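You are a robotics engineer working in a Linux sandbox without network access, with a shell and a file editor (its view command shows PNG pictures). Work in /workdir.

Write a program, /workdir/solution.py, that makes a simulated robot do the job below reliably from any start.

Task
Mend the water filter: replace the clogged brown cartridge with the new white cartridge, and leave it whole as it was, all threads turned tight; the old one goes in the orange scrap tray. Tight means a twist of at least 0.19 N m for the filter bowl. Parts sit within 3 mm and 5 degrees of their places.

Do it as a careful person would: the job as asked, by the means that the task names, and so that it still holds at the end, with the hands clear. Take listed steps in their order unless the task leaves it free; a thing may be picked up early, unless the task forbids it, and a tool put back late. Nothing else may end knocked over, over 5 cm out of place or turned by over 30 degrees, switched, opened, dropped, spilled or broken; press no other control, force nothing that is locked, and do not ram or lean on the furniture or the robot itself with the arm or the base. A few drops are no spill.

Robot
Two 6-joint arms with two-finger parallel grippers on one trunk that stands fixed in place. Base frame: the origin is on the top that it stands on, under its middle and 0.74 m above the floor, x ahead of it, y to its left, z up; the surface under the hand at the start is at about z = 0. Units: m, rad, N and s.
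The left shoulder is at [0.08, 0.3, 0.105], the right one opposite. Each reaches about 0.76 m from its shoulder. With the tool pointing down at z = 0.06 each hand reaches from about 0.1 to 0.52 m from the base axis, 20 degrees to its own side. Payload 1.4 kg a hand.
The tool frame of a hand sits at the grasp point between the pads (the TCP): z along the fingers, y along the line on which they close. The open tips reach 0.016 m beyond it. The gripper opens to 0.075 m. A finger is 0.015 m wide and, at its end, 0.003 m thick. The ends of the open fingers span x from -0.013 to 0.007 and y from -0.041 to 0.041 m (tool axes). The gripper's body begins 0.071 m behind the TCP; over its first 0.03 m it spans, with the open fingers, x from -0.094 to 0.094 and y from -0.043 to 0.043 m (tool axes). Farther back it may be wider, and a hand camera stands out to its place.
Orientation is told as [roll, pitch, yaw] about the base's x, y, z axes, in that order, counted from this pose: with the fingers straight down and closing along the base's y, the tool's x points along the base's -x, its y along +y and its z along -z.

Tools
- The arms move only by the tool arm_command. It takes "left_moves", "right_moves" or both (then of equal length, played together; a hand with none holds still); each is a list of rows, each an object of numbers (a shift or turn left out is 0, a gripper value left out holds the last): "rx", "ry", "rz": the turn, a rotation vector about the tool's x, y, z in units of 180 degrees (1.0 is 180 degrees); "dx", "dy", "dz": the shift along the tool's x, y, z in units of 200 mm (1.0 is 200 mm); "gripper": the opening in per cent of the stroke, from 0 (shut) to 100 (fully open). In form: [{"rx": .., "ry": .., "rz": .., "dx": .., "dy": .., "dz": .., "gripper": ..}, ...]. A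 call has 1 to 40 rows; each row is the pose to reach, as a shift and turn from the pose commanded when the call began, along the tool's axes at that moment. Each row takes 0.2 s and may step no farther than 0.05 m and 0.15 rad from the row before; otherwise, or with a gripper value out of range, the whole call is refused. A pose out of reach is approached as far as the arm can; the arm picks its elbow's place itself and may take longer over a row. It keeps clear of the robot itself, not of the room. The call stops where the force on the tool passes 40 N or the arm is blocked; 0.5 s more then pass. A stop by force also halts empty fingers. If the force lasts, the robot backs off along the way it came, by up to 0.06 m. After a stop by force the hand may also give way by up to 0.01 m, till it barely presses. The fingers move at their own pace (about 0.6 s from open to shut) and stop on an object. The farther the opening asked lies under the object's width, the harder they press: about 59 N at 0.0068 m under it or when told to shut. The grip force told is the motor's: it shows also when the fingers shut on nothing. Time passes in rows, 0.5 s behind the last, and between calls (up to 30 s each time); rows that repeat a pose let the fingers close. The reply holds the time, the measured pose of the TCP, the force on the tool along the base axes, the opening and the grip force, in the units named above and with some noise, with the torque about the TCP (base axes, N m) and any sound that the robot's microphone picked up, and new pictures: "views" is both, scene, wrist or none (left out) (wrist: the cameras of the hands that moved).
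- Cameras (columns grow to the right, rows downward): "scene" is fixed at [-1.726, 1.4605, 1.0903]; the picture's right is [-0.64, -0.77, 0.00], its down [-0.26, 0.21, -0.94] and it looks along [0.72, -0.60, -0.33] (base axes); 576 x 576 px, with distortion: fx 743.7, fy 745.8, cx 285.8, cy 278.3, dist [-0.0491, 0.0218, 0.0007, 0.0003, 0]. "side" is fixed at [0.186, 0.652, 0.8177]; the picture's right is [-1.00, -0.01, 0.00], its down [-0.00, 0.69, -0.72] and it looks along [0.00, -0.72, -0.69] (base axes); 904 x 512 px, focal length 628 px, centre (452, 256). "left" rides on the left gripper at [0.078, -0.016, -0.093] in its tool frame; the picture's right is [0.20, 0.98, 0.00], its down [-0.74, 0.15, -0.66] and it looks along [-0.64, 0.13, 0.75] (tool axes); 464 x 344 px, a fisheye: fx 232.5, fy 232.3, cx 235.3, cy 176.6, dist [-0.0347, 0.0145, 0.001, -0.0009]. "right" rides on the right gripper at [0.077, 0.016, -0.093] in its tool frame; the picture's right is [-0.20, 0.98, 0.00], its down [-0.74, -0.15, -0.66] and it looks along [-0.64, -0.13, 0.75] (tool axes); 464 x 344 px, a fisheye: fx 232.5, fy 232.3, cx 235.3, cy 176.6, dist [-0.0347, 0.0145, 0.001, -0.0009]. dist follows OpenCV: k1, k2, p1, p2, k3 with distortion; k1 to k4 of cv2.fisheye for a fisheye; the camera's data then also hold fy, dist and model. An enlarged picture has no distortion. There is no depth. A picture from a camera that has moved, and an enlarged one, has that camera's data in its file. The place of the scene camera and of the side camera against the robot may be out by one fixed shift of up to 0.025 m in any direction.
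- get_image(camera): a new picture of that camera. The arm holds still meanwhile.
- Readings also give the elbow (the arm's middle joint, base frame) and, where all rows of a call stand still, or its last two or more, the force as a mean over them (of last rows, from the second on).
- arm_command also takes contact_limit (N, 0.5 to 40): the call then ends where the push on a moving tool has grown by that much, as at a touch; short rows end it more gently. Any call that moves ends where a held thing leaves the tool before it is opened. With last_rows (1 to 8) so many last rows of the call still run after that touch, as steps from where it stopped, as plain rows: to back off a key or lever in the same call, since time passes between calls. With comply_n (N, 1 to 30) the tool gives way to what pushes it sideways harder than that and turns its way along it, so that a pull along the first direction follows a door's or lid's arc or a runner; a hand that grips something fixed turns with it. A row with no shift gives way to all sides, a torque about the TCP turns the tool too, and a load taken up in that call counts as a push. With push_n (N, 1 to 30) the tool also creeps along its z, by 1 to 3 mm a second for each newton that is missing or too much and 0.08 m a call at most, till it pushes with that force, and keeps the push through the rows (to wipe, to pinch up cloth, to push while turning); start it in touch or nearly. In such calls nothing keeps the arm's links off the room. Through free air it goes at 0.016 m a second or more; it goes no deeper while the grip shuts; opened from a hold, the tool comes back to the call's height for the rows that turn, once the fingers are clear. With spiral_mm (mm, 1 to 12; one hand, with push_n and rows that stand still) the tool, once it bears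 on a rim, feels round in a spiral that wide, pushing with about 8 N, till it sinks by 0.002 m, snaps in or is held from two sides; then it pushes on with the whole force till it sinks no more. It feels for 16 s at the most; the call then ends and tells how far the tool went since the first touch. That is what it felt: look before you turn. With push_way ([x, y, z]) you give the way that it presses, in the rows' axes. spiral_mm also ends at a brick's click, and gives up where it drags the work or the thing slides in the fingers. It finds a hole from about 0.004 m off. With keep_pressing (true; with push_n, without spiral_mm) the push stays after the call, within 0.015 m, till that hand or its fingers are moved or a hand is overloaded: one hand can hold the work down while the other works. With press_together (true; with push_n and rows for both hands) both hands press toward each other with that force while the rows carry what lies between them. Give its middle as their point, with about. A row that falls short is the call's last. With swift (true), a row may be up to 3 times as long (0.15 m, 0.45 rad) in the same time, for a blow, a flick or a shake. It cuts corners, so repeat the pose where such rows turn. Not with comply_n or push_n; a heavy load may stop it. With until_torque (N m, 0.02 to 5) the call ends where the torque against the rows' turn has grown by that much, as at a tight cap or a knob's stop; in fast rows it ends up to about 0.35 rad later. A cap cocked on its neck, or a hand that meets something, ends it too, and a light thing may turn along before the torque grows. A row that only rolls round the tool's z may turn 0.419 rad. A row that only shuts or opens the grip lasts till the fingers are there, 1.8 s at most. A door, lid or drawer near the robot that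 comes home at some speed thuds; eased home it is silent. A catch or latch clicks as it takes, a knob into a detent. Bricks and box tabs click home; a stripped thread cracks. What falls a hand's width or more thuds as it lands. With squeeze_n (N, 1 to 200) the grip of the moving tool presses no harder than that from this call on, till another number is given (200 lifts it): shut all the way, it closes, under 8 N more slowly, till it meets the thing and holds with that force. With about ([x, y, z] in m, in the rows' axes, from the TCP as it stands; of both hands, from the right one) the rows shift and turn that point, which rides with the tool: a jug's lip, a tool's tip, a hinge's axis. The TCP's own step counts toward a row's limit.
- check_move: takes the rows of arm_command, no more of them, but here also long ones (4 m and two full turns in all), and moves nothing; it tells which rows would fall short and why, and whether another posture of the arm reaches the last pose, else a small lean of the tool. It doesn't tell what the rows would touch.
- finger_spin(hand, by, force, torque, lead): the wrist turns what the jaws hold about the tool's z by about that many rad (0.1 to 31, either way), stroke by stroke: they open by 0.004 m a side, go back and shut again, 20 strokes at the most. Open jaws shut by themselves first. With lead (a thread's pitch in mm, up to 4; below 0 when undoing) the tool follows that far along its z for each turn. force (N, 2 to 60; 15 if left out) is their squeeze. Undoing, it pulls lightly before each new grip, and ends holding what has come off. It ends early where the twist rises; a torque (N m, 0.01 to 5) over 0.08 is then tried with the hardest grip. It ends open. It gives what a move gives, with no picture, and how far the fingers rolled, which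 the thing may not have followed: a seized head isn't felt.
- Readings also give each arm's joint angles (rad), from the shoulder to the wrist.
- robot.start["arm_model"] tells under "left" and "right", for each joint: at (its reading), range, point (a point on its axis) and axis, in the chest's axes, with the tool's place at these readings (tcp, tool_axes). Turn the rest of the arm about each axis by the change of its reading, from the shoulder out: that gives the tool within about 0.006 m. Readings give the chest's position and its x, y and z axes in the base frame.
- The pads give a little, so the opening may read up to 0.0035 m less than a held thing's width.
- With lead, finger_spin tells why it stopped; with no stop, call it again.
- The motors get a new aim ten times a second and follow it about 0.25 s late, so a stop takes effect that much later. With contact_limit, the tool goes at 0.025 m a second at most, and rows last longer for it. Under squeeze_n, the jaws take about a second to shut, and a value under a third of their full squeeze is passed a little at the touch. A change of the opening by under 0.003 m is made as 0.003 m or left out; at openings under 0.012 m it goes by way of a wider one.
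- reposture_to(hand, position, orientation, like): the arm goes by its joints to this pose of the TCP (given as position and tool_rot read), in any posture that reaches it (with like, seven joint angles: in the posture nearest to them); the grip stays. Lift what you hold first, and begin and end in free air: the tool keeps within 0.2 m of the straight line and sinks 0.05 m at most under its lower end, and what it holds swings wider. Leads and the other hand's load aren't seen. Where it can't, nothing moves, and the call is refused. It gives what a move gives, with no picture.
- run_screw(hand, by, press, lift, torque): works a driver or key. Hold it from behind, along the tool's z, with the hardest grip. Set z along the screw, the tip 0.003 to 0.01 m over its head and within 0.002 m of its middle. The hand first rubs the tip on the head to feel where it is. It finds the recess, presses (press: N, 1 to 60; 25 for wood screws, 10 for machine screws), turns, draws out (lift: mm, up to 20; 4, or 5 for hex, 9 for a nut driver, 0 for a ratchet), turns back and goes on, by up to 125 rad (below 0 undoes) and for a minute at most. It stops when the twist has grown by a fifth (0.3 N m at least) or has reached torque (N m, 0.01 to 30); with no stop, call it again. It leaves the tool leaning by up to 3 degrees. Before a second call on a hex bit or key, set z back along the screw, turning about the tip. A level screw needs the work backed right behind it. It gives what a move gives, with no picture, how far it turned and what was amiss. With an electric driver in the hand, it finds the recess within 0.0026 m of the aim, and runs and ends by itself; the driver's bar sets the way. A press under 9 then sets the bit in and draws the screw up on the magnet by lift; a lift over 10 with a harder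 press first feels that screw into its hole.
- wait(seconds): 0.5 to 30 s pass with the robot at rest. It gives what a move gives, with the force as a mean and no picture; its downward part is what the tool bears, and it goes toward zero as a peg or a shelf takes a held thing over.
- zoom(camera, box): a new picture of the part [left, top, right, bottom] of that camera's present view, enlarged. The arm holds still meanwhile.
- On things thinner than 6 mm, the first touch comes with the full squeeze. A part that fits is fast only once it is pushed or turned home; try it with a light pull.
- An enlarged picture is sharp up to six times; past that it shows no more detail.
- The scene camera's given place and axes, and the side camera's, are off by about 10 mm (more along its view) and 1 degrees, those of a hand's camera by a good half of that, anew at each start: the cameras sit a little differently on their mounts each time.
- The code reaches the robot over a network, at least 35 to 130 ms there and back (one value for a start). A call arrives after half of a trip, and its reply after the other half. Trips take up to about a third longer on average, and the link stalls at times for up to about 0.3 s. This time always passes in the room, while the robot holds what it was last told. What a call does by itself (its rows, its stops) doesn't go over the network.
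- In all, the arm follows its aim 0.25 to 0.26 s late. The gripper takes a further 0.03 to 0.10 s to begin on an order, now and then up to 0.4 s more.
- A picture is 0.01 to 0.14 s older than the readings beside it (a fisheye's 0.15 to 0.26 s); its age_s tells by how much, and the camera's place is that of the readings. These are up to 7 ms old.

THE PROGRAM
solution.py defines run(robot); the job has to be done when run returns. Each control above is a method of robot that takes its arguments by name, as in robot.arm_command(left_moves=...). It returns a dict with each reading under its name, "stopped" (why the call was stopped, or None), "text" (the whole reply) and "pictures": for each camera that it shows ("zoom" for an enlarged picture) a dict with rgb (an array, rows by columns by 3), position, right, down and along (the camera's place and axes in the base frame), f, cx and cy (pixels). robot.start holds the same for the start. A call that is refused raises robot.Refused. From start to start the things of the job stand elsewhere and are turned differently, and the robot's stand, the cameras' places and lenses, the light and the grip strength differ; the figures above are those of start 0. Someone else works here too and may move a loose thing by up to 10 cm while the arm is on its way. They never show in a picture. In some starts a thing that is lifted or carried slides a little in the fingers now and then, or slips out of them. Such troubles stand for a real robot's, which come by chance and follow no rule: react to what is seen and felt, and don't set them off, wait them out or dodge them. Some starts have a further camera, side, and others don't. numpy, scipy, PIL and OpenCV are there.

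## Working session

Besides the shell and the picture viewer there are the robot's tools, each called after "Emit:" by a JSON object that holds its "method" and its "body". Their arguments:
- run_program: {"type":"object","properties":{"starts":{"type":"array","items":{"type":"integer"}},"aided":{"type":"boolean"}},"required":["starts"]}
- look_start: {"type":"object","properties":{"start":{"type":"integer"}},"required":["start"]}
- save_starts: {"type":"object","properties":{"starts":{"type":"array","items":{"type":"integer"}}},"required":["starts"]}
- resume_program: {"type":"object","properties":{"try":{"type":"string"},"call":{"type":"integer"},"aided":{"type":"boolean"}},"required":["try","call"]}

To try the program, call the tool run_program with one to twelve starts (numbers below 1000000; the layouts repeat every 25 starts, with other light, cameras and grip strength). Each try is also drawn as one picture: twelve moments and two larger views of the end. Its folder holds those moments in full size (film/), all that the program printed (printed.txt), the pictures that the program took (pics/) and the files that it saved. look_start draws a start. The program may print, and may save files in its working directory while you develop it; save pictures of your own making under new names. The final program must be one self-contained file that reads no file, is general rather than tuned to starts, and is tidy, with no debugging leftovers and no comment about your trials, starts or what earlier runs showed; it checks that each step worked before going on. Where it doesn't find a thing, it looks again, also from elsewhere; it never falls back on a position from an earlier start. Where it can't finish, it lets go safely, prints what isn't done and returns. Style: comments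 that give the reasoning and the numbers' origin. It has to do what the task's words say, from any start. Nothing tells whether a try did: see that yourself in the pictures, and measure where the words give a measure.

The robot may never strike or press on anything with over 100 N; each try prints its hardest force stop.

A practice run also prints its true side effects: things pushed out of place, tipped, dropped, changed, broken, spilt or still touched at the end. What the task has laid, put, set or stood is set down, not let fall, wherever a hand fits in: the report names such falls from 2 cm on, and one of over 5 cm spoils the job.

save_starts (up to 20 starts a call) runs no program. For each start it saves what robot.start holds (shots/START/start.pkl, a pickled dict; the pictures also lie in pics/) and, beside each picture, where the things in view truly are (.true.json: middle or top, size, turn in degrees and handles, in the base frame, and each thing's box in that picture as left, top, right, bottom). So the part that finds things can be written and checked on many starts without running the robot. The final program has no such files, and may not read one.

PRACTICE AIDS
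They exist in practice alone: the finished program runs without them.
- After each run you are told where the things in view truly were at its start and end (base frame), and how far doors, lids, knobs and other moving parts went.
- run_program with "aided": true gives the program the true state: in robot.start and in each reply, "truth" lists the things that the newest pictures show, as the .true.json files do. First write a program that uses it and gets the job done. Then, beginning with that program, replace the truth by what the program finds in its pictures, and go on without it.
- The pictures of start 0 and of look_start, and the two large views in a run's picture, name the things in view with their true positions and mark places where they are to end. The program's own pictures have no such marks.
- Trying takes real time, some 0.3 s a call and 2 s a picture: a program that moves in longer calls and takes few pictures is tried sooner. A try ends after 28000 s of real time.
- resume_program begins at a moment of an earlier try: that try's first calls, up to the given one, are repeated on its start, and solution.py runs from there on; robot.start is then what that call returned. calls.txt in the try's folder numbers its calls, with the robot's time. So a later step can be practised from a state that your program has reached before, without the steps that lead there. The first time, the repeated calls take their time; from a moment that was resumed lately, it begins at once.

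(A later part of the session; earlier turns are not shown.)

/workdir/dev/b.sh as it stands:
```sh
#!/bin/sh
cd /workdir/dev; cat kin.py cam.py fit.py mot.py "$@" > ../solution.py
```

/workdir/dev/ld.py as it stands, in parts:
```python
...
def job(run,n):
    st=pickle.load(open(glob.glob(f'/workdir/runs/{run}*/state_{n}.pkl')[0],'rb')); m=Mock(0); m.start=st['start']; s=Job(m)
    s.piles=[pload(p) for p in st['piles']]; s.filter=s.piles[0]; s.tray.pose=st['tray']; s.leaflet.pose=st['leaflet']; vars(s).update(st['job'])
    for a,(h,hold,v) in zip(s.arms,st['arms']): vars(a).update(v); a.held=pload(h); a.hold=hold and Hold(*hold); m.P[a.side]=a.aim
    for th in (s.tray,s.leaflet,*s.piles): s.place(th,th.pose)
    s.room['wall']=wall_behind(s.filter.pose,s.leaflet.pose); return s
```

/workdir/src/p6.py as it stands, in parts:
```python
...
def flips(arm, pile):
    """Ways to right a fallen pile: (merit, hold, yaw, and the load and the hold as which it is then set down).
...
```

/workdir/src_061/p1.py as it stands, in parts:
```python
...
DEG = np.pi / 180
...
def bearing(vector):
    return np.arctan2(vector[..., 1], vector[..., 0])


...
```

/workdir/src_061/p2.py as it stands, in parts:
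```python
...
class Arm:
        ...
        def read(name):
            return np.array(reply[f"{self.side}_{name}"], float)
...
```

```bash
cd /workdir; ls; md5sum final_061.py solution.py; wc -l src/p*.py final_061.py; grep -n "postures" src/*.py; cat b.sh
```

```text
b.sh
d.sh
dev
final_061.py
pics
resume.txt
runs
shots
solution.py
src
src_030
src_031
src_035
src_036
src_041
src_043
src_050
src_051
src_055
src_061
start0
summ.py
cb4e3bc8f7e8b5bc44a1490bece0f164  final_061.py
17b9f1030d8ea142c0821a31a9dd82d4  solution.py
   170 src/p1.py
   332 src/p2.py
   241 src/p3.py
   207 src/p4.py
   115 src/p5.py
   144 src/p6.py
   336 src/p7.py
   489 src/p8.py
    13 src/probe.py
  1861 final_061.py
  3908 total
src/p4.py:151:def postures(parts):
src/p4.py:154:        return [Pile(parts)] + postures(parts[:2]) + postures(parts[2:])
src/p6.py:97:    goal = postures(pile.parts)[int(pile.tip > np.pi / 2)].tip
src/p7.py:123:                guesses = [thing] if thing is self.tray else postures(thing.parts)
src/p7.py:150:                      for guess in postures(pile.parts) for _, sight in search(view, guess, near)]
src/p8.py:171:        pile = min(postures(pile.parts), key=lambda settled: abs(settled.tip - arm.held.tip))
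#!/bin/sh
cd /workdir/src; cat "$@" > ../solution.py
```

```bash
cd /workdir; grep -n "def postures" -A25 src/p4.py; grep -n "def flips" -A75 src/p*.py | head -150
```

```text
151:def postures(parts):
152-    """The ways in which parts come to rest: upright, on their side or on their head."""
153-    if parts == UPPER_PARTS:  # the carbon cartridge only stays on as long as they stand
154-        return [Pile(parts)] + postures(parts[:2]) + postures(parts[2:])
155-    # A mesh is wider than its cartridge, and a pair is too top-heavy to stand on its spigot without its rim.
156-    tips = (86, 161) if len(parts) > 1 else (90, 180)
157-    # A bare mesh can't be stood on its edge to turn it, and the brown cartridge may go to the tray head first.
158-    count = 0 if parts == [LOWER_MESH] else 1 if parts in ([BOWL], [BROWN]) else 2
159-    return [Pile(parts)] + [Fallen(parts, tip * DEG) for tip in tips[:count]]
160-
161-
162-def wall_behind(base, leaflet):
163-    """The base is bolted square to the table, 0.45 from its edge on the leaflet's side; there the wall rises.
164-
165-    It is taken to be 0.02 nearer, since the base's turn is only known to a few degrees.
166-    """
167-    back = base[1][:, 1] * np.sign((leaflet[0] - base[0]) @ base[1][:, 1])
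168-    return lambda X: 0.43 - (X - base[0]) @ back
169-
170-
171-class Tray:
172-    name, parts, pose, tip, step, least_match = "scrap tray", (), None, 0, 0.003, 0.7
173-    turns, reach, floor, top = np.arange(0, 180, 10) * DEG, 0.08, 0.004, 0.028
174-    pivot = top * UP
175-
176-    def shape(self):
src/p6.py:90:def flips(arm, pile):
src/p6.py-91-    """Ways to right a fallen pile: (merit, hold, yaw, and the load and the hold as which it is then set down).
src/p6.py-92-
src/p6.py-93-    The fingers pinch its middle and turn it about their closing line, from its head onto its side or from there onto
src/p6.py-94-    its foot. The table limits their tilt, so it may be let go still leaning, by up to 0.6 of what it falls back from.
src/p6.py-95-    Without room for that, it is first moved into the open as it lies.
src/p6.py-96-    """
src/p6.py-97-    goal = postures(pile.parts)[int(pile.tip > np.pi / 2)].tip
src/p6.py-98-    slack = 0.6 * abs(np.arctan2(pile.reach, pile.top / 2) - goal)
src/p6.py-99-    loads = [(Fallen(pile.parts, goal + lean), 1 - 0.01 * lean) for lean in np.linspace(0, slack, 4)]
src/p6.py-100-    for tilt in np.arange(-48, 49, 8) * DEG:
src/p6.py-101-        hold = Hold(pile.pivot[2], tilt)
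src/p6.py-102-        yaws, clear = openings(arm, pile, pile.pose[0], hold, 0.085, 0.045)
src/p6.py-103-        for (load, gain), turn in itertools.product(loads + [(pile, 0)], (0, np.pi)):
src/p6.py-104-            after = Hold(load.pivot[2], tilt + np.cos(turn) * (pile.tip - load.tip), middle=True)
src/p6.py-105-            square = (np.cos(yaws - turn - bearing(pile.pose[1][:, 0])) > np.cos(5 * DEG)) | (pile.tip > 170 * DEG)
src/p6.py-106-            if square.any() and abs(after.tilt) < np.interp(after.height, [0.03, 0.07], [41, 52]) * DEG:
src/p6.py-107-                k = np.argmax(np.where(square, clear, -1))
src/p6.py-108-                merit = clear[k] + gain * (clear[k] > ENOUGH / 2) - 0.005 * max(abs(tilt), abs(after.tilt))
src/p6.py-109-                yield merit, hold, yaws[k], Fallen(pile.parts, load.tip, inverse(grasp(after, turn))), after
src/p6.py-110-
src/p6.py-111-
src/p6.py-112-def ratchet(arms, pile):
src/p6.py-113-    """The arm, hold and yaws for the widest clear strokes on the knob, in whole flats of 45 degrees."""
src/p6.py-114-    choices = []
src/p6.py-115-    for arm, tilt in itertools.product(arms, (36, 42, 30, 48, 55)):
src/p6.py-116-        hold = Hold(BOWL_CAP + 0.012, tilt * DEG)
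src/p6.py-117-        yaws, clear = openings(arm, pile, pile.pose[0] + (BOWL_SEAT + 0.003) * UP, hold, 0.06, 0.015)
src/p6.py-118-        for flats in (1, 2, 3):
src/p6.py-119-            for first in range(len(yaws) - 5 * flats):
src/p6.py-120-                least = clear[first:first + 5 * flats + 1].min()
src/p6.py-121-                choices.append((least + 0.012 * flats * (least > 2 * ENOUGH), arm, hold, yaws[first], flats * 45 * DEG))
src/p6.py-122-    score, *choice = max(choices, key=lambda c: c[0])
src/p6.py-123-    if score < 0:
src/p6.py-124-        raise Trouble("neither hand can turn the knob")
src/p6.py-125-    return choice
src/p6.py-126-
src/p6.py-127-
src/p6.py-128-def meeting(arm):
src/p6.py-129-    """The place and the yaw at which an arm best holds its load level for the other to pull at it.
src/p6.py-130-
src/p6.py-131-    The elbows swing out backward for this, so near the wall the hands have to meet further ahead.
src/p6.py-132-    """
src/p6.py-133-    xs, ys, zs, turns = np.arange(0.12, 0.3, 0.02), (0, -0.05, 0.05), (0.3, 0.35, 0.4), (0, -20, 20)
src/p6.py-134-    grid = np.array(list(itertools.product(xs, ys, zs, turns)))
src/p6.py-135-    yaws = bearing(arm.other.foot - arm.foot) + grid[:, 3] * DEG
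src/p6.py-136-    clear = AMPLE
src/p6.py-137-    for hand, yaw in ((arm, yaws), (arm.other, yaws + np.pi)):
src/p6.py-138-        for back in (0.02, 0.06, 0.1):
src/p6.py-139-            pose = grid[:, :3] - back * heading(yaw), leaning(yaw, 90 * DEG + STRAIGHT)
src/p6.py-140-            clear = np.minimum(clear, hand.clearance(*pose, HANDS, FULL_OPENING))
src/p6.py-141-    k = np.argmax(clear - 0.02 * norm(grid[:, :3] - [0.16, 0, 0.35], axis=1) - 1e-4 * abs(grid[:, 3]))
src/p6.py-142-    if clear[k] < 0:
src/p6.py-143-        raise Trouble("there is no room for the hands to meet")
src/p6.py-144-    return grid[k, :3], yaws[k]
```

```bash
cd /workdir; sed -n 1,330p src/p8.py
```

```text
    # ---------------------------------------------------------- handling

    def rest(self, arm):
        if len(arm.line(arm.rest, 0.005)) > 1:
            arm.travel(arm.rest)

    def steer(self, arm, thing, seen, goal, tolerance):
        """Moves the hand until a picture shows it at goal(seen). Returns the thing's pose as last seen."""
        def miss():
            point, (p, R) = arm.held.pose[0] if arm.held else PINCH, goal(seen)
            off = (p - arm.pose[0] + (R - arm.pose[1]) @ point) @ seen[1]
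            return np.hypot(norm(off * [1, 1, 0.3 if arm.held else 1]), 0.02 * norm(rotvec(R @ arm.pose[1].T)))

        for attempt in range(8):
            if miss() < tolerance:
                break
            # Where the play in the joints makes the hand overshoot, whole steps would hunt round the goal.
            arm.glide(goal(seen) if attempt < 3 else between(arm.pose, goal(seen), 3)[1])
            seen = self.sight(arm, thing, seen)
        if miss() > tolerance + (0.0015 if arm.held and BOWL not in arm.held.parts else 0.003):
            raise Trouble(f"the {arm.side} hand stays {miss():.4f} m off its place at the {thing.name}")
        return seen

    def sight(self, arm, thing, seen):
        view = self.look(arm, thing)
        if arm.held:
            self.measure_load(view)
        return self.follow(view, thing, seen)

    def close_in(self, arm, pile, seen, slot, back):
        """From that far back, brings the open fingers round a pile until it is at slot in tool axes."""
        R = arm.aim[1]
        for left in [back] + [stage for stage in (0.05, 0.02, 0) if stage < back - 0.02]:
            seen = self.steer(arm, pile, seen, lambda at: backed(mated(slot, at, R), left), 0.0015 + 0.05 * left)
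            arm.way_out = backed(arm.aim, back - left)
        return seen

    def approach(self, arm, pile, level, hold, yaw, back):
        """Sets the open hand for a hold on the parts from that level up. Returns the pile's pose as seen."""
        self.rest(arm.other)
        arm.grip(FULL_OPENING)
        goal = shifted(grasp(hold, yaw), pile.pose[0] + level * UP)
        arm.travel(backed(goal, back))
        seen = self.find(arm, pile, np.clip(arm.clearance(*goal, pile, FULL_OPENING), ENOUGH, 0.025))
        return self.close_in(arm, pile, seen, raised(inverse(grasp(hold, 0)), -level), back)

    def clasp(self, arm, width, squeeze):
        """The pads give by up to 0.0035, and the knob is 0.003 wider across its corners."""
        arm.grip(0, squeeze)
        if not -0.005 < arm.gap - width < 0.004:
            raise Trouble(f"the {arm.side} fingers shut to {arm.gap:.4f} m where {width:.4f} m was due")

    def withdraw(self, arm, opening=FULL_OPENING):
        """Takes the strain off the wrist, so that it doesn't spring, then opens and draws back."""
        arm.play([arm.pose])
        arm.grip(opening)
        arm.held = None
        arm.back_out()

    def take(self, pile, parts, arm, hold, yaw):
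        """Grips parts, lifts them clear of their pile, and sees what has come up."""
        level, back, lift = pile.level(parts[0]), stand_off(parts, hold), lift_of(parts, pile)
        seen = self.approach(arm, pile, level, hold, yaw, back)
        self.clasp(arm, 2 * Pile(parts).reach, SQUEEZE)
        seen = self.sight(arm, pile, seen)
        start, whole = arm.pose, compose(inverse(arm.pose), seen)
        heights = np.linspace(0, lift, int(lift / 0.028) + 1)[1:]  # the bowl has only 0.003 to spare round the stack
        arm.nudge(shifted(start, heights[0] * seen[1][:, 2]), 0.004)
        risen = arm.pose[0][2] - start[0][2]
        slipped = arm.misses(Pile(parts))
        load = parts if slipped else None
        if not slipped and risen > 0.7 * heights[0]:
            load = self.parting(self.look(arm, pile), pile, parts, seen, whole)
        if not load:
            self.lower(arm, risen)
            self.screwed = pile is self.filter and parts[0] is BOWL
            raise Trouble(f"the {parts[0].name} didn't come up")
        lifted = pile.level(load[0])
        arm.held, arm.way_out = Pile(load, raised(whole, lifted)), shifted(start, lift * seen[1][:, 2])
        arm.hold, arm.stance = Hold(hold.height + level - lifted, hold.tilt), yawed(-yaw) @ seen[1]
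        del pile.parts[-len(load):]
        if pile.parts:
            self.place(pile, pile.pose)
        else:
            self.forget(pile)
        if slipped:
            raise Trouble(f"the {parts[0].name} slipped out")
        for height in heights[:-1]:
            seen = self.centre(arm, pile, seen, lifted + height, start[1], 0.002)
        if len(heights) > 1:
            arm.glide(shifted(arm.pose, heights[0] * seen[1][:, 2]))
        arm.way_out = None

    def tumble(self, fallen):
        """Picks up a fallen pile, and counts it as lying the way that it is to be set down.

        What rolls mostly ends against something. If that is a pile which hems it in, that one is moved first.
        """
        ways = [(*way, arm, pile) for pile in fallen for arm in self.arms for way in flips(arm, pile)]
        merit, hold, yaw, load, after, arm, pile = max(ways, key=lambda way: way[0])
        if merit < -ENOUGH / 2:
            for other in self.piles:
                if other not in [self.filter, *fallen] and min(other.body()(it.pose[0]) for it in fallen) < 0.09:
                    return self.fetch(list(other.parts))
            raise Trouble(f"neither hand gets at the fallen {pile.name}")
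        self.approach(arm, pile, 0, hold, yaw, 0.085)
        self.clasp(arm, 2 * pile.parts[0].radius, SQUEEZE)
        self.forget(pile)
        arm.held, arm.hold, arm.stance, arm.way_out = load, after, LEVEL, shifted(arm.pose, 0.045 * UP)
        arm.back_out()

    def parting(self, view, pile, parts, seen, whole):
        """What came up and sits well in the hand: the parts meant, a mesh without its cartridge, or None.

        A cartridge's edges are faint in the shade of its mesh, so one that has stayed behind has to show clearly.
        """
        def fit(some, pose, spread):
            return view.fit(Pile(some).shape(), pose, spread, Pile(some).pivot) if some else Sight(pose, 0, 0)

        screens, choices = view.screens, [(evidence(fit(pile.parts, seen, likely(0.002, 0.015))), None)]
        for load, doubt in [(parts, 0)] + [([LOWER_MESH], 0.045)] * (parts[1:] == [LOWER_MESH]):
            view.screens = screens
            came = fit(load, compose(view.tool, raised(whole, pile.level(load[0]))), likely(0.002, 0.015))
            view.screens = screens + [(Pile(load).screen(), came.pose)]
            stayed = fit(pile.parts[:-len(load)], seen, likely(0.005, 0.08))
            choices.append((evidence(came, stayed) - doubt, load if came.match > 0.55 else None))
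        return max(choices, key=lambda choice: choice[0])[1]

    def centre(self, arm, pile, seen, height, R, tolerance):
        """Brings the load's underside onto a pile's axis at that height."""
        return self.steer(arm, pile, seen, lambda at: mated(arm.held.pose, raised(at, height), R), tolerance)

    def hover(self, arm, place, yaw):
        """Carries the load until its underside is at place."""
        self.rest(arm.other)
        arm.travel(mated(arm.underside(), (place, yawed(yaw) @ arm.stance), leaning(yaw, arm.hold.tilt)))

    def lower(self, arm, depth):
        """Goes down until the load stands, and returns how far that was.

        Then the reading no longer follows, or the force rises. In free air the lag changes by under 0.005.
        """
        heights, forces, lag = [arm.pose[0][2]], [arm.force[2]], arm.pose[0] - arm.aim[0]
        while heights[0] - heights[-1] < depth and norm(arm.pose[0] - arm.aim[0] - lag) < 0.007:
            stopped = arm.play([shifted(arm.aim, -0.0025 * UP)])
            heights.append(arm.pose[0][2])
            forces.append(arm.force[2])
            if stopped:
                raise Trouble(f"the {arm.side} hand was stopped on its way down: {stopped}")
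            if len(heights) > 3 and (heights[-4] - heights[-1] < 0.0025 or forces[-1] > np.median(forces[:-1]) + 7):
                break
        return heights[0] - heights[-1]

    def set_aside(self, arm):
        """Stands the load on the table. That works by feel, so also with a load that has slid out of sight."""
        pile = arm.held
        place, yaw = self.free_place(arm, pile, arm.hold)
        self.hover(arm, place + 0.045 * UP, yaw)
        self.measure_load(self.look(arm), needed=False)
        above = mated(arm.underside(), (place + 0.045 * UP, yawed(yaw) @ arm.stance), arm.aim[1])
        arm.glide(shifted(above, -0.01 * UP))
        depth = self.lower(arm, 0.06)
        self.measure_load(self.look(arm), needed=False)
        foot, axes = compose(arm.pose, arm.underside())
        # The readings are up to 0.025 out, or more if place after place seems too high.
        if depth >= 0.06 or foot[2] > 0.025 + 0.01 * self.failures:
            self.places = self.places[norm((self.places - place)[:, :2], axis=1) > 0.07]
            arm.glide(above)
            raise Trouble(f"the place meant for the {pile.name} isn't bare table")
        pile = min(postures(pile.parts), key=lambda settled: abs(settled.tip - arm.held.tip))
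        self.piles.append(pile)
        self.room_to_press *= 0.5 if pile.parts == [WHITE] else 1  # it won't get much better than this
        self.place(pile, (foot * [1, 1, 0], yawed(bearing(axes[:, 0]))))
        arm.way_out = backed(arm.pose, stand_off(pile.parts, arm.hold))
        self.withdraw(arm)
        self.find(arm, pile)

    def scrap(self, arm, yaw):
        self.hover(arm, self.tray.pose[0] + 0.055 * UP, yaw)
        seen, arm.way_out = self.find(arm, self.tray), arm.aim
        for height in (0.055, self.tray.floor + 0.022):  # one that has fallen over has its spigot on the underside
            arm.glide(mated(arm.underside(), raised(seen, height), arm.aim[1]))
            seen = self.sight(arm, self.tray, seen)
        if not 0.005 < self.lower(arm, 0.035) < 0.035:
            raise Trouble("the tray's floor isn't where it was seen")
        arm.way_out = backed(arm.pose, 0.06)
        self.withdraw(arm, 0.066)  # the tray is only 0.11 wide

    def stack(self, arm, target, yaw):
        """Puts the load on a pile: centres it over the spigot by sight, lowers it and sees that it is home."""
        parts = arm.held.parts
        level, lift = Pile(target.parts + parts).level(parts[0]), lift_of(parts, target)
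        # A hand that tilts far has its camera near the bowl's rim, and sees the stack only from further back.
        back = np.interp(arm.hold.tilt, [30 * DEG, 45 * DEG], [0, 0.07]) * heading(yaw) * (BOWL in parts)
        self.hover(arm, target.pose[0] + (level + lift) * UP - back, yaw)
        R, seen = arm.aim[1], self.find(arm, target)
        seen, arm.way_out = self.centre(arm, target, seen, level + lift, R, 0.003), arm.aim
        # A step down can overshoot by a fifth of its length, so the last before the spigot is short.
        for height in np.linspace(lift, 0.021, int(lift / 0.027) + 1)[1:]:
            seen = self.centre(arm, target, seen, level + height, R, 0.002)
        seen = self.centre(arm, target, seen, level + 0.012, R, 0.001)
        if parts == [LOWER_MESH]:
            self.press(arm, seen, level, R)
        else:
            self.seat(arm, target, seen, level, R)
        target.parts += parts
        self.place(target, target.pose)
        arm.way_out = backed(arm.pose, stand_off(parts, arm.hold))
        self.withdraw(arm)
        if target is self.filter and parts != [BOWL]:
            self.inspect(arm, Pile(parts))
        self.find(arm, target)

    def inspect(self, arm, load):
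        """Sees that parts still sit square on the filter once let go. Cocked ones are gripped again as they stand."""
        view = self.look(arm, self.filter)
        place = raised(first_sight(view, self.filter).pose, self.filter.level(load.parts[0]))
        sight = view.fit_widely(load.shape(), place, likely(0.005, 0.1), load.pivot)
        there = sight.match > load.least_match
        if there and norm(swing(place[1][:, 2], sight.pose[1][:, 2])) < 5 * DEG:
            return
        del self.filter.parts[-len(load.parts):]
        self.place(self.filter, self.filter.pose)
        self.mislay(load, place[0])
        if there:
            seen = self.close_in(arm, load, sight.pose, inverse(grasp(arm.hold, 0)), stand_off(load.parts, arm.hold))
            self.clasp(arm, 2 * load.reach, SQUEEZE)
            load.pose = compose(inverse(arm.pose), self.sight(arm, load, seen))
            self.forget(load)
            arm.held, arm.way_out = load, shifted(arm.pose, lift_of(load.parts, self.filter) * UP)
        raise Trouble(f"the {load.name} didn't stay square on the filter")

    def seat(self, arm, target, seen, level, R):
        """Goes down until a picture shows the load home. From on top of the spigot it is lifted and centred anew."""
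        for allowance in np.linspace(0.002, SPIGOT / 2, 4):  # the height is measured to about 0.001
            for _ in range(3):
                arm.nudge(mated(arm.held.pose, raised(seen, level - 0.0015), R), 0.002)
                seen = self.sight(arm, target, seen)
                offset = compose(inverse(raised(seen, level)), compose(arm.pose, arm.held.pose))[0]
                if not 0.001 < offset[2] < SPIGOT / 2:  # it is home, or stands on the spigot
                    break
            if offset[2] < allowance and norm(offset[:2]) < 0.003:
                return
            arm.glide(shifted(arm.pose, (0.012 - offset[2]) * seen[1][:, 2]))
            seen = self.centre(arm, target, self.sight(arm, target, seen), level + 0.012, R, 0.0006)
        raise Trouble(f"the {arm.held.parts[0].name} doesn't go home on the {target.name}")

    def press(self, arm, seen, level, R):
        """Presses the mesh on. It hides its cartridge from here, so the check is that the two come up together.

        A push fit takes up to 25 N. The reading may be 5 N out, and a step adds up to 5 N.
        """
        arm.nudge(mated(arm.held.pose, raised(seen, level - 0.0015), R), 0.002)
        arm.grip(0, 200)
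        axis = seen[1][:, 2]
        for _ in range(25):
            # Near the mast the robot's guard drops so short a step without a word, so it is asked about a longer one.
            if not arm.reaches([shifted(arm.aim, -0.004 * axis)]):
                arm.failed.append(arm.joints(arm.pose))
                break
            if arm.play([shifted(arm.aim, -0.0015 * axis)]) or arm.force @ axis > 30:
                break
        else:
            if arm.force @ axis < 12:  # no more than friction gives in free air
                raise Trouble("the mesh meets nothing to press on")
        arm.play([arm.pose])

    def pull_apart(self, arm):
        """The other hand takes the brown cartridge from below, and the two pull it off the mesh."""
        other, (middle, yaw) = arm.other, meeting(arm)
        self.rest(other)
        lying = middle + 0.015 * heading(yaw), leaning(yaw, -90 * DEG)  # with its underside toward the other arm
        arm.travel(mated(arm.held.pose, lying, leaning(yaw, 90 * DEG + STRAIGHT)))
        self.measure_load(self.look(arm))
        pair = Pile(arm.held.parts, compose(arm.pose, arm.held.pose))
        slot = compose(inverse(grasp(FROM_BELOW, 0)), UPSIDE_DOWN)
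        other.grip(FULL_OPENING)
        other.travel(backed(mated(slot, pair.pose, leaning(yaw + np.pi, 90 * DEG + STRAIGHT)), 0.075))
        other.way_out = other.aim
        seen = self.close_in(other, pair, self.offered(arm, pair), slot, 0.075)
        self.clasp(other, 2 * BROWN.radius, 200)
        slot = compose(inverse(other.pose), self.sight(other, pair, seen))
        ways = {arm: arm.pose[1] @ arm.held.pose[1][:, 2], other: -other.pose[1] @ slot[1][:, 2]}
        gripped, pulled = other.pose[0], 0.0
        for _ in range(3):  # after a pull that was cut short, the cartridge may be too loose to be let go
            if arm.misses(pair) or arm.slide() > 0.004:  # the tips reach only 0.009 onto the mesh
                self.regrip(arm, pair, shifted(pair.pose, other.pose[0] - gripped))
                pulled = 0.0
            arm.grip(0, 200)
            pulled += pull(ways)
            parted = pulled > 2 * SPIGOT and not arm.misses(pair)
            if parted:
                break
        if not parted or other.misses(pair):
            raise Trouble("the brown cartridge didn't come away in the other hand")
        other.held, other.hold, other.stance, other.way_out = Pile([BROWN], slot), FROM_BELOW, LEVEL, None
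        arm.shed(BROWN)
        for hand in ways:
            hand.grip(0, SQUEEZE)
        play({hand: hand.line(shifted(hand.aim, 0.03 * way)) for hand, way in ways.items()})
        for hand in ways:
            self.measure_load(self.look(hand))

    def regrip(self, arm, pair, seen):
        """Takes the mesh anew, while the other hand holds the cartridge."""
        arm.grip(FULL_OPENING)
        arm.held = None
        seen = self.close_in(arm, pair, self.sight(arm, pair, seen), inverse(grasp(arm.hold, 0)), 0)
        self.clasp(arm, 2 * pair.reach, 200)
        arm.held, arm.way_out = Pile(pair.parts, compose(inverse(arm.pose), self.sight(arm, pair, seen))), None

    def offered(self, arm, pair):
        """The pose of cartridge and mesh as the other hand sees them. Only that one sees if the cartridge has gone."""
        view, mesh = self.look(arm.other), Pile([LOWER_MESH], raised(pair.pose, BROWN.height))
        both, bare = (view.fit_widely(it.shape(), it.pose, likely(0.012, 0.06), it.pivot) for it in (pair, mesh))
        if both.match > 0.56:  # a true fit gives over 0.65, one on a bare mesh up to 0.45
            return both.pose
        if bare.match < 0.6:
            raise Trouble("the brown cartridge can't be made out from the other hand")
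        arm.shed(BROWN)
        self.mislay(Pile([BROWN]), pair.pose[0])
        raise Moved("the brown cartridge has fallen off the mesh")

    # --------------------------------------------------------- the thread

    def strokes(self, way):
        """Works the knob like a ratchet, counter-clockwise (way 1) or clockwise (-1).

        Each time that the knob is freshly gripped, yields the arm, the filter as seen and the angle to turn by.
```

```bash
cd /workdir; for s in 417 419; do echo == $s; grep -v "^$" runs/072_start$s/printed.txt | cut -c1-200 | tail -40; ls runs/072_start$s | head -40; done; cat dev/q64.py; cat dev/ld.py
```

```text
== 417
Trying again: dropped on purpose.
Trying again: dropped on purpose.
Trying again: dropped on purpose.
Not done, since the job takes too many steps: the filter lacks the bowl.
calls.txt
dev.txt
film
film.png
pics
printed.txt
solution.py
state_1010.pkl
state_1034.pkl
state_1046.pkl
state_1070.pkl
state_1082.pkl
state_1107.pkl
state_1123.pkl
state_1148.pkl
state_1168.pkl
state_1193.pkl
state_1205.pkl
state_1230.pkl
state_1244.pkl
state_1269.pkl
state_1285.pkl
state_1310.pkl
state_1326.pkl
state_1351.pkl
state_1369.pkl
state_1393.pkl
state_1409.pkl
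state_1434.pkl
state_1458.pkl
state_1483.pkl
state_1499.pkl
state_1523.pkl
state_1541.pkl
state_1565.pkl
state_1579.pkl
state_1603.pkl
state_250.pkl
state_283.pkl
state_306.pkl
== 419
Trying again: dropped on purpose.
Trying again: dropped on purpose.
Trying again: dropped on purpose.
Not done, since the job takes too many steps: the filter lacks the bowl.
calls.txt
dev.txt
film
film.png
pics
printed.txt
solution.py
state_1023.pkl
state_1039.pkl
state_1063.pkl
state_1085.pkl
state_1108.pkl
state_1130.pkl
state_1153.pkl
state_1169.pkl
state_1194.pkl
state_1218.pkl
state_1242.pkl
state_1258.pkl
state_1283.pkl
state_1307.pkl
state_1332.pkl
state_1350.pkl
state_1375.pkl
state_1387.pkl
state_1411.pkl
state_1425.pkl
state_1451.pkl
state_1475.pkl
state_1500.pkl
state_1516.pkl
state_1541.pkl
state_1563.pkl
state_1588.pkl
state_1614.pkl
state_1639.pkl
state_1657.pkl
state_1682.pkl
state_1700.pkl
state_1725.pkl
exec(open('/workdir/dev/ld.py').read())
rng=np.random.default_rng(1)
# random fallen piles in the open: how many moves until they stand
s=job('070_start264',681); s.forget(s.piles[1]); res=[]
P=s.places[(s.places[:,2]>0.09)&(s.brink(s.places)>0.08)]*[1,1,0]
P=P[np.min([b(P+0.005*UP) for k,b in s.room.items() if k!='table']+[a.base(P) for a in s.arms],0)>0.1]
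P=P[np.min([norm(P-a.foot,axis=1) for a in s.arms],0)<0.45]
for n in range(int(sys.argv[1])):
    parts,k=[([BOWL],1),([CARBON,STRAINER],1),([RESIN,UPPER_MESH],2),([WHITE],2)][n%4]
    pile=postures(parts)[k]; s.piles.append(pile); s.place(pile,(P[rng.integers(len(P))],yawed(rng.uniform(0,6.28)))); log=[pile.name[:4],'(%.2f %.2f)'%tuple(pile.pose[0][:2])]; t=time.time()
    for _ in range(5):
        m,hold,yaw,load,after,a=max([(*w,a) for a in s.arms for w in flips(a,pile)],key=lambda w:w[0])
        if m<-0.005: log.append('STUCK'); break
        s.forget(pile); log.append('%s%d>%d tip%d'%(a.side[0],round(hold.tilt/DEG),after.tilt/DEG,round(load.tip/DEG)))
        try: place,yaw=s.free_place(a,load,after)
        except Trouble: log.append('NOPLACE'); pile=None; break
        ax=leaning(yaw,after.tilt)@load.pose[1]; pile=min(postures(parts),key=lambda q:abs(q.tip-load.tip)); s.piles.append(pile); s.place(pile,(place,yawed(bearing(ax[:,0]))))
        if not pile.tip: log.append('ok'); break
    if pile: s.forget(pile)
    print(*log,'%.0fs'%(time.time()-t),sep=' | ')
# load a saved state into a mock job
exec(open('/workdir/dev/off.py').read()); use('p1','p2','p3','p4','p5','p6','p7_8') if 0 else None
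use('p1','p2','p3','p4','p5','p6'); exec(compile(open('/workdir/src/p7.py').read()+open('/workdir/src/p8.py').read(),'p78','exec'))
PARTS={p.name:p for p in CLOGGED+[WHITE]}
def pload(d):
    if not d: return None
    p=Fallen([WHITE],1) if d.get('tip') else Pile([]); vars(p).update(d); p.parts=[PARTS[n] for n in d['parts']]; return p
def job(run,n):
    st=pickle.load(open(glob.glob(f'/workdir/runs/{run}*/state_{n}.pkl')[0],'rb')); m=Mock(0); m.start=st['start']; s=Job(m)
    s.piles=[pload(p) for p in st['piles']]; s.filter=s.piles[0]; s.tray.pose=st['tray']; s.leaflet.pose=st['leaflet']; vars(s).update(st['job'])
    for a,(h,hold,v) in zip(s.arms,st['arms']): vars(a).update(v); a.held=pload(h); a.hold=hold and Hold(*hold); m.P[a.side]=a.aim
    for th in (s.tray,s.leaflet,*s.piles): s.place(th,th.pose)
    s.room['wall']=wall_behind(s.filter.pose,s.leaflet.pose); return s
```

```bash
cd /workdir; cat > dev/q70.py <<'E'
exec(open('/workdir/dev/ld.py').read())
for run in ('072_start417','072_start419'):
    ns=sorted(int(f.split('_')[-1][:-4]) for f in glob.glob(f'/workdir/runs/{run}/state_*.pkl'))
    for n in ns[-7:]:
        s=job(run,n)
        print(run,n,[(p.name,np.round(p.pose[0][:2],3).tolist(),round(p.tip/DEG),round(bearing(p.pose[1][:,0])/DEG)) for p in s.piles],[ (a.side,a.held.name,round(a.held.tip/DEG),round(a.hold.tilt/DEG)) for a in s.arms if a.held],[len(a.failed) for a in s.arms])
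        f=[p for p in s.piles if p.tip]
        if f and n in ns[-3:]:
            ws=sorted([(*w,a) for a in s.arms for w in flips(a,f[0])],key=lambda w:-w[0])
            for m,hold,yaw,load,after,a in ws[:3]+[w for w in ws if w[3].tip<1][:4]:
                print('    %.3f %s %d>%d yaw %d tip %d'%(m,a.side,round(hold.tilt/DEG),round(after.tilt/DEG),yaw/DEG,load.tip/DEG))
E
time python3 dev/q70.py; sed -n 1,90p src/p6.py; grep -n "def free_place" -A40 src/p7.py; sed -n 100,150p src/p4.py
```

```text
072_start417 1483 [('filter', [0.165, -0.077], 0, -91), ('bowl', [0.318, 0.296], 90, -81)] [] [3, 3]
072_start417 1499 [('filter', [0.165, -0.077], 0, -91)] [('left', 'bowl', 90, 8)] [3, 3]
072_start417 1523 [('filter', [0.165, -0.077], 0, -91), ('bowl', [0.332, 0.308], 90, -80)] [] [3, 3]
072_start417 1541 [('filter', [0.165, -0.077], 0, -91)] [('left', 'bowl', 90, 8)] [3, 3]
072_start417 1565 [('filter', [0.165, -0.077], 0, -91), ('bowl', [0.321, 0.305], 90, -81)] [] [3, 3]
    0.023 left 8>8 yaw -79 tip 90
    0.023 left -8>-8 yaw 100 tip 90
    0.022 left 0>0 yaw -79 tip 90
    -0.018 left 24>-51 yaw 100 tip 15
    -0.032 left 32>-43 yaw 100 tip 15
    -0.032 left 32>-48 yaw 100 tip 10
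    -0.032 right 48>-42 yaw 102 tip 0
072_start417 1579 [('filter', [0.165, -0.077], 0, -91)] [('left', 'bowl', 90, 8)] [3, 3]
072_start417 1603 [('filter', [0.165, -0.077], 0, -91), ('bowl', [0.324, 0.306], 90, -81)] [] [3, 3]
    0.023 left 8>8 yaw -79 tip 90
    0.023 left -8>-8 yaw 100 tip 90
    0.022 left 0>0 yaw -79 tip 90
    -0.017 left 24>-51 yaw 100 tip 15
    -0.031 left 32>-43 yaw 100 tip 15
    -0.031 left 32>-48 yaw 100 tip 10
    -0.034 right 48>-42 yaw 102 tip 0
072_start419 1682 [('filter', [0.161, 0.232], 0, -87), ('bowl', [0.33, -0.264], 90, 94)] [] [3, 3]
072_start419 1700 [('filter', [0.161, 0.232], 0, -87)] [('right', 'bowl', 90, 0)] [3, 3]
072_start419 1725 [('filter', [0.161, 0.232], 0, -87), ('bowl', [0.322, -0.319], 90, 76)] [] [3, 3]
072_start419 1747 [('filter', [0.161, 0.232], 0, -87)] [('right', 'bowl', 90, 8)] [3, 3]
072_start419 1773 [('filter', [0.161, 0.232], 0, -87), ('bowl', [0.327, -0.265], 90, 90)] [] [3, 3]
    0.023 right 8>8 yaw 88 tip 90
    0.023 right -8>-8 yaw -91 tip 90
    0.022 right 0>0 yaw 88 tip 90
    -0.041 left 40>-40 yaw -91 tip 10
    -0.041 left 40>-35 yaw -91 tip 15
    -0.041 left 40>-45 yaw -91 tip 5
    -0.042 left 40>-50 yaw -91 tip 0
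072_start419 1795 [('filter', [0.161, 0.232], 0, -87)] [('right', 'bowl', 90, 8)] [3, 3]
072_start419 1819 [('filter', [0.161, 0.232], 0, -87), ('bowl', [0.316, -0.265], 90, 93)] [] [3, 3]
    0.023 right 8>8 yaw 88 tip 90
    0.022 right -8>-8 yaw -91 tip 90
    0.022 right 0>0 yaw 88 tip 90
    -0.011 left 40>-40 yaw -83 tip 10
    -0.011 left 40>-35 yaw -83 tip 15
    -0.012 left 40>-45 yaw -83 tip 5
    -0.012 left 40>-50 yaw -83 tip 0


# ---------------------------------------------------------------- planning

# A hold: how high over the underside of what is lifted the fingers pinch it, and how far they tilt.
# A fallen pile is pinched in its middle, so whichever way it is turned, it rises as far over the fingers.
Hold = namedtuple("Hold", "height tilt middle", defaults=[False])
PINCH = np.array([0.0015, 0, 0.01])  # the point between the pads that goes on a part's axis, 0.007 from the tips
AMPLE, ENOUGH = 0.035, 0.01  # clearances
# The soft wrist bears a hard pull or push only if that goes through its pitch axis,
# which lies 0.24 behind the tips and 0.044 aside.
STRAIGHT = 10 * DEG
PRESS = Hold(0.008, STRAIGHT)  # the hold on the mesh, with the tips just off the cartridge under it
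FROM_BELOW = Hold(0.021, STRAIGHT)  # the hold on the brown cartridge, counted from its spigot's tip
UPSIDE_DOWN = (BROWN.height + SPIGOT) * UP, np.diag([1.0, -1.0, -1.0])
HANDS = "the two hands"  # where the brown cartridge and its mesh go to be parted


def grasp(hold, yaw):
    """The tool's pose from the middle of the underside of what it holds."""
    R = leaning(yaw, hold.tilt)
    return hold.height * UP - R @ PINCH, R


def holds(parts):
    """Ways to take these parts, the best first. A tilt lets the camera see under them."""
    if parts[0] is BOWL:  # as low as it goes with the cap and the knob 0.011 from the palm
        ways = (0.075, 30), (0.07, 37), (0.065, 45), (0.058, 52), (0.047, 60)
        return [Hold(height, tilt * DEG) for height, tilt in ways]
    if parts[-1] is LOWER_MESH:
        height, tilts = Pile(parts).level(LOWER_MESH) + PRESS.height, (10, 25, 36)
    elif len(parts) > 1:  # the pads bear on the wider mesh over the lowest cartridge
        height, tilts = Pile(parts).level(RESIN if RESIN in parts else parts[0]) + 0.016, (30, 15, 42, 0)
    else:
        height, tilts = 0.012, (25, 10, 0, 36, -15)
    return [Hold(height, tilt * DEG) for tilt in tilts]


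def stand_off(parts, hold):
    """How far the hand draws back until its tips are 0.025 over the parts or beside them."""
    over = hold.height if hold.middle else Pile(parts).top - hold.height
    return min(0.06 / max(abs(np.sin(hold.tilt)), 0.01), (over + 0.039) / np.cos(hold.tilt))


def lift_of(parts, pile):
    """How far parts rise to come clear of a pile: the bowl has to pass the strainer's spigot at 0.155."""
    return 0.14 if parts[0] is BOWL and isinstance(pile, Pile) and BASE in pile.parts else 0.045


def openings(arm, target, bottom, hold, back, lift):
    """The yaws round a place, 9 degrees apart, and how clear the hand is at each as it comes, lifts and goes."""
    turns = np.arange(-126, 127, 9) * DEG
    p, R = grasp(hold, arm.azimuth(bottom) + turns)
    p = bottom + np.stack([p, backed((p, R), back / 2)[0], backed((p, R), back)[0], p + lift / 2 * UP, p + lift * UP])
    R = np.broadcast_to(R, p.shape + (3,))
    clear = np.minimum(arm.clearance(p, R, target, FULL_OPENING).min(0), AMPLE) - 0.002 * abs(turns)
    for failed in arm.failed:  # what went wrong is tried again only if nothing else is left
        unlike = norm((arm.joints((p, R)) - failed) * LEVER, axis=-1).min(0)
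        clear -= (0.002 + 0.9 * np.maximum(clear - 1.3 * ENOUGH, 0)) * np.exp(-(unlike / 0.07)**2)
    return arm.azimuth(bottom) + turns, clear


def access(arm, target, bottom, parts, hold):
    """The clearance and the yaw with which an arm can best take or leave parts whose underside is at bottom."""
    yaws, clear = openings(arm, target, bottom, hold, stand_off(parts, hold), lift_of(parts, target))
    return clear.max(), yaws[clear.argmax()]


def seat_on(target, parts):
    """Where the underside of parts comes to lie on a pile or in the tray."""
    height = target.floor if isinstance(target, Tray) else Pile(target.parts + parts).level(parts[0])
    return target.pose[0] + height * UP


def vantage(arms, pile, place):
    """The arm and the pose for a close look at a pile, past its neighbours. At a tilt of -25 the camera is over it."""
    yaws, tilts = np.array(list(itertools.product(range(0, 360, 15), range(-25, 30, 10)))).T * DEG
    p, R = backed(shifted(grasp(Hold(0.04, tilts), yaws), place), 0.09)
    clear = []
    for arm in arms:
        ray = np.linspace(compose((p, R), arm.camera)[0], place + 0.06 * UP, 5)
        in_view = np.min([body(ray).min(0) for key, body in arm.room.items() if key is not pile], 0) + 0.005
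        clear.append(np.minimum(arm.clearance(p, R), in_view).clip(-1, -1 if arm.held else AMPLE))
    i, k = np.unravel_index(np.argmax(clear - 0.01 * tilts), np.shape(clear))
    if clear[i][k] < ENOUGH:
        raise Blocked("no hand gets a close look")
    return arms[i], (p[k], R[k])


def flips(arm, pile):
268:    def free_place(self, arm, load, hold):
269-        """A place on the table for a load, out of the way, from which it can go on. Returns it with a yaw."""
270-        parts, places = load.parts, self.places * [1, 1, 0]
271-        bodies = [body for key, body in self.room.items() if key != "table"] + [hand.base for hand in self.arms]
272-        space = np.min([self.places[:, 2], self.brink(places)] + [body(places + 0.005 * UP) for body in bodies], 0)
273-        # The hands come at each thing from their arms' side.
274-        lanes = [rod(hand.foot, thing.pose[0], 0)(places) for hand in self.arms for thing in (self.tray, *self.piles)]
275-        merit = 2 * space.clip(0, 0.08) + np.min(lanes, 0).clip(0, 0.15) - 0.1 * norm(places - [0.25, 0, 0], axis=1)
276-        merit += space.clip(0.08, 0.12)
277-        span = max(load.reach, load.top / 2 * np.sin(load.tip))
278-        usable = (space > span + 0.022) & (norm(places - arm.foot, axis=1) < 0.6)
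279-        if parts == [WHITE]:  # it stays there to have the mesh pressed on
280-            onward = [(hand, WHITE.height, [LOWER_MESH], PRESS) for hand in self.pressers()]
281-        else:
282-            onward = [(hand, 0, parts, way) for hand in self.arms for way in holds(parts)
283-                      if self.destination(parts) and self.prospect(hand, parts, way) > ENOUGH]
284-        best, choice = ENOUGH / 2, None
285-        for place in places[usable][np.argsort(-merit[usable])]:
286-            yaws, clear = openings(arm, "place", place, hold, stand_off(parts, hold), lift_of(parts, None))
287-            if load.tip > np.pi / 4:  # with its head pointing away from the arm, the hand couldn't right it
288-                clear -= 0.02 * (leaning(yaws, hold.tilt) @ load.pose[1][:, 0] @ heading(arm.azimuth(place)) > 0.2)
289-            clear, yaw = clear.max(), yaws[clear.argmax()]
290-            if onward and clear > best:
291-                clear = min(clear, max(access(hand, "place", place + z * UP, *how)[0] for hand, z, *how in onward))
292-            if clear > best:
293-                best, choice = clear, (place, yaw)
294-            if best > AMPLE - 0.005:
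295-                break
296-        if not choice:
297-            raise Trouble(f"there is no free place for the {parts[0].name}")
298-        return choice
299-
300-    def step(self):
301-        """Does the next thing. Returns True once the filter is whole and tight."""
302-        loaded = sorted((arm for arm in self.arms if arm.held), key=lambda arm: BROWN not in arm.held.parts)
303-        if loaded:
304-            return self.deliver(loaded[0])
305-        fallen = [pile for pile in self.piles if pile.tip]
306-        if fallen:
307-            return self.tumble(fallen)
308-        parts = self.next_parts()
    def body(self):
        centre = self.pose[0]
        pieces = [post(centre, 0.034, self.top - 0.018), post(centre, 0.018, self.top)] if BOWL in self.parts else [
            post(centre, 0.028, self.top), post(centre, 0.008, self.top + SPIGOT)]
        if BASE in self.parts:  # with its two pipe stubs and its plate
            pieces += [post(centre, 0.04, 0.034), block(self.pose, 0.067, 0.012, 0.032),
                       block(self.pose, 0.085, 0.055, 0.008)]
        return lambda X: np.minimum.reduce([piece(X) for piece in pieces])

    def balls(self):
        """The pile as an arm's load."""
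        levels = np.linspace(0.005, self.top - 0.003, int(self.top / 0.035) + 2)
        centres = np.vstack([circle(self.reach - 0.006, z, 8) for z in levels])
        return np.c_[self.pose[0] + centres @ self.pose[1].T, np.full(len(centres), 0.009)]


class Fallen(Pile):
    """A pile that has tipped over toward its own x axis. Its pose is on the table, under its middle."""
    turns = np.arange(0, 360, 20) * DEG
    pivot = property(lambda self: self.lie[0] + self.top / 2 * self.lie[1][:, 2])

    def __init__(self, parts, tip, pose=None):
        super().__init__(parts, pose)
        self.tip, self.lie = tip, Pile(parts).tipped(tip)

    def shape(self):
        if BOWL in self.parts:  # the flanks of its tube blur into the wood
            return Laid(drum(0.0335, 0, 0.012) + LID, self.lie)
        return Laid(super().shape() + Shape(rings=[(0.009, 0)]), self.lie)  # with the socket

    def pattern(self):
        def crest(radius, z):
            return circle(radius, z, 18)[7:12]

        if BOWL in self.parts:  # its knob, its collar and its tinted tube
            spots = [("blue", circle(0.008, 0.136, 4)), ("blue", crest(0.0335, 0.006)), ("grey", crest(0.03, 0.06))]
        elif self.tip > np.pi / 2:
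            spots = [(self.parts[0].colour, circle(0.018, 0))]
        else:
            spots = [(part.colour, crest(part.radius, self.level(part) + part.height / 2)) for part in self.parts]
        spots = [(colour, (self.lie[0] + points @ self.lie[1].T).round(3)) for colour, points in spots]
        spots.append(("wood", border(self.top / 2 + 0.03, 0.05, 0.014)))
        return [(*spot, 1 / len(spots)) for spot in spots]

    def body(self):
        return block(self.pose, max(self.top / 2 + SPIGOT, self.reach), self.reach, 2 * self.pivot[2])

    def balls(self):
        return Pile(self.parts, compose(self.pose, self.lie)).balls()


real	0m1.478s
user	0m1.478s
sys	0m0.092s
```

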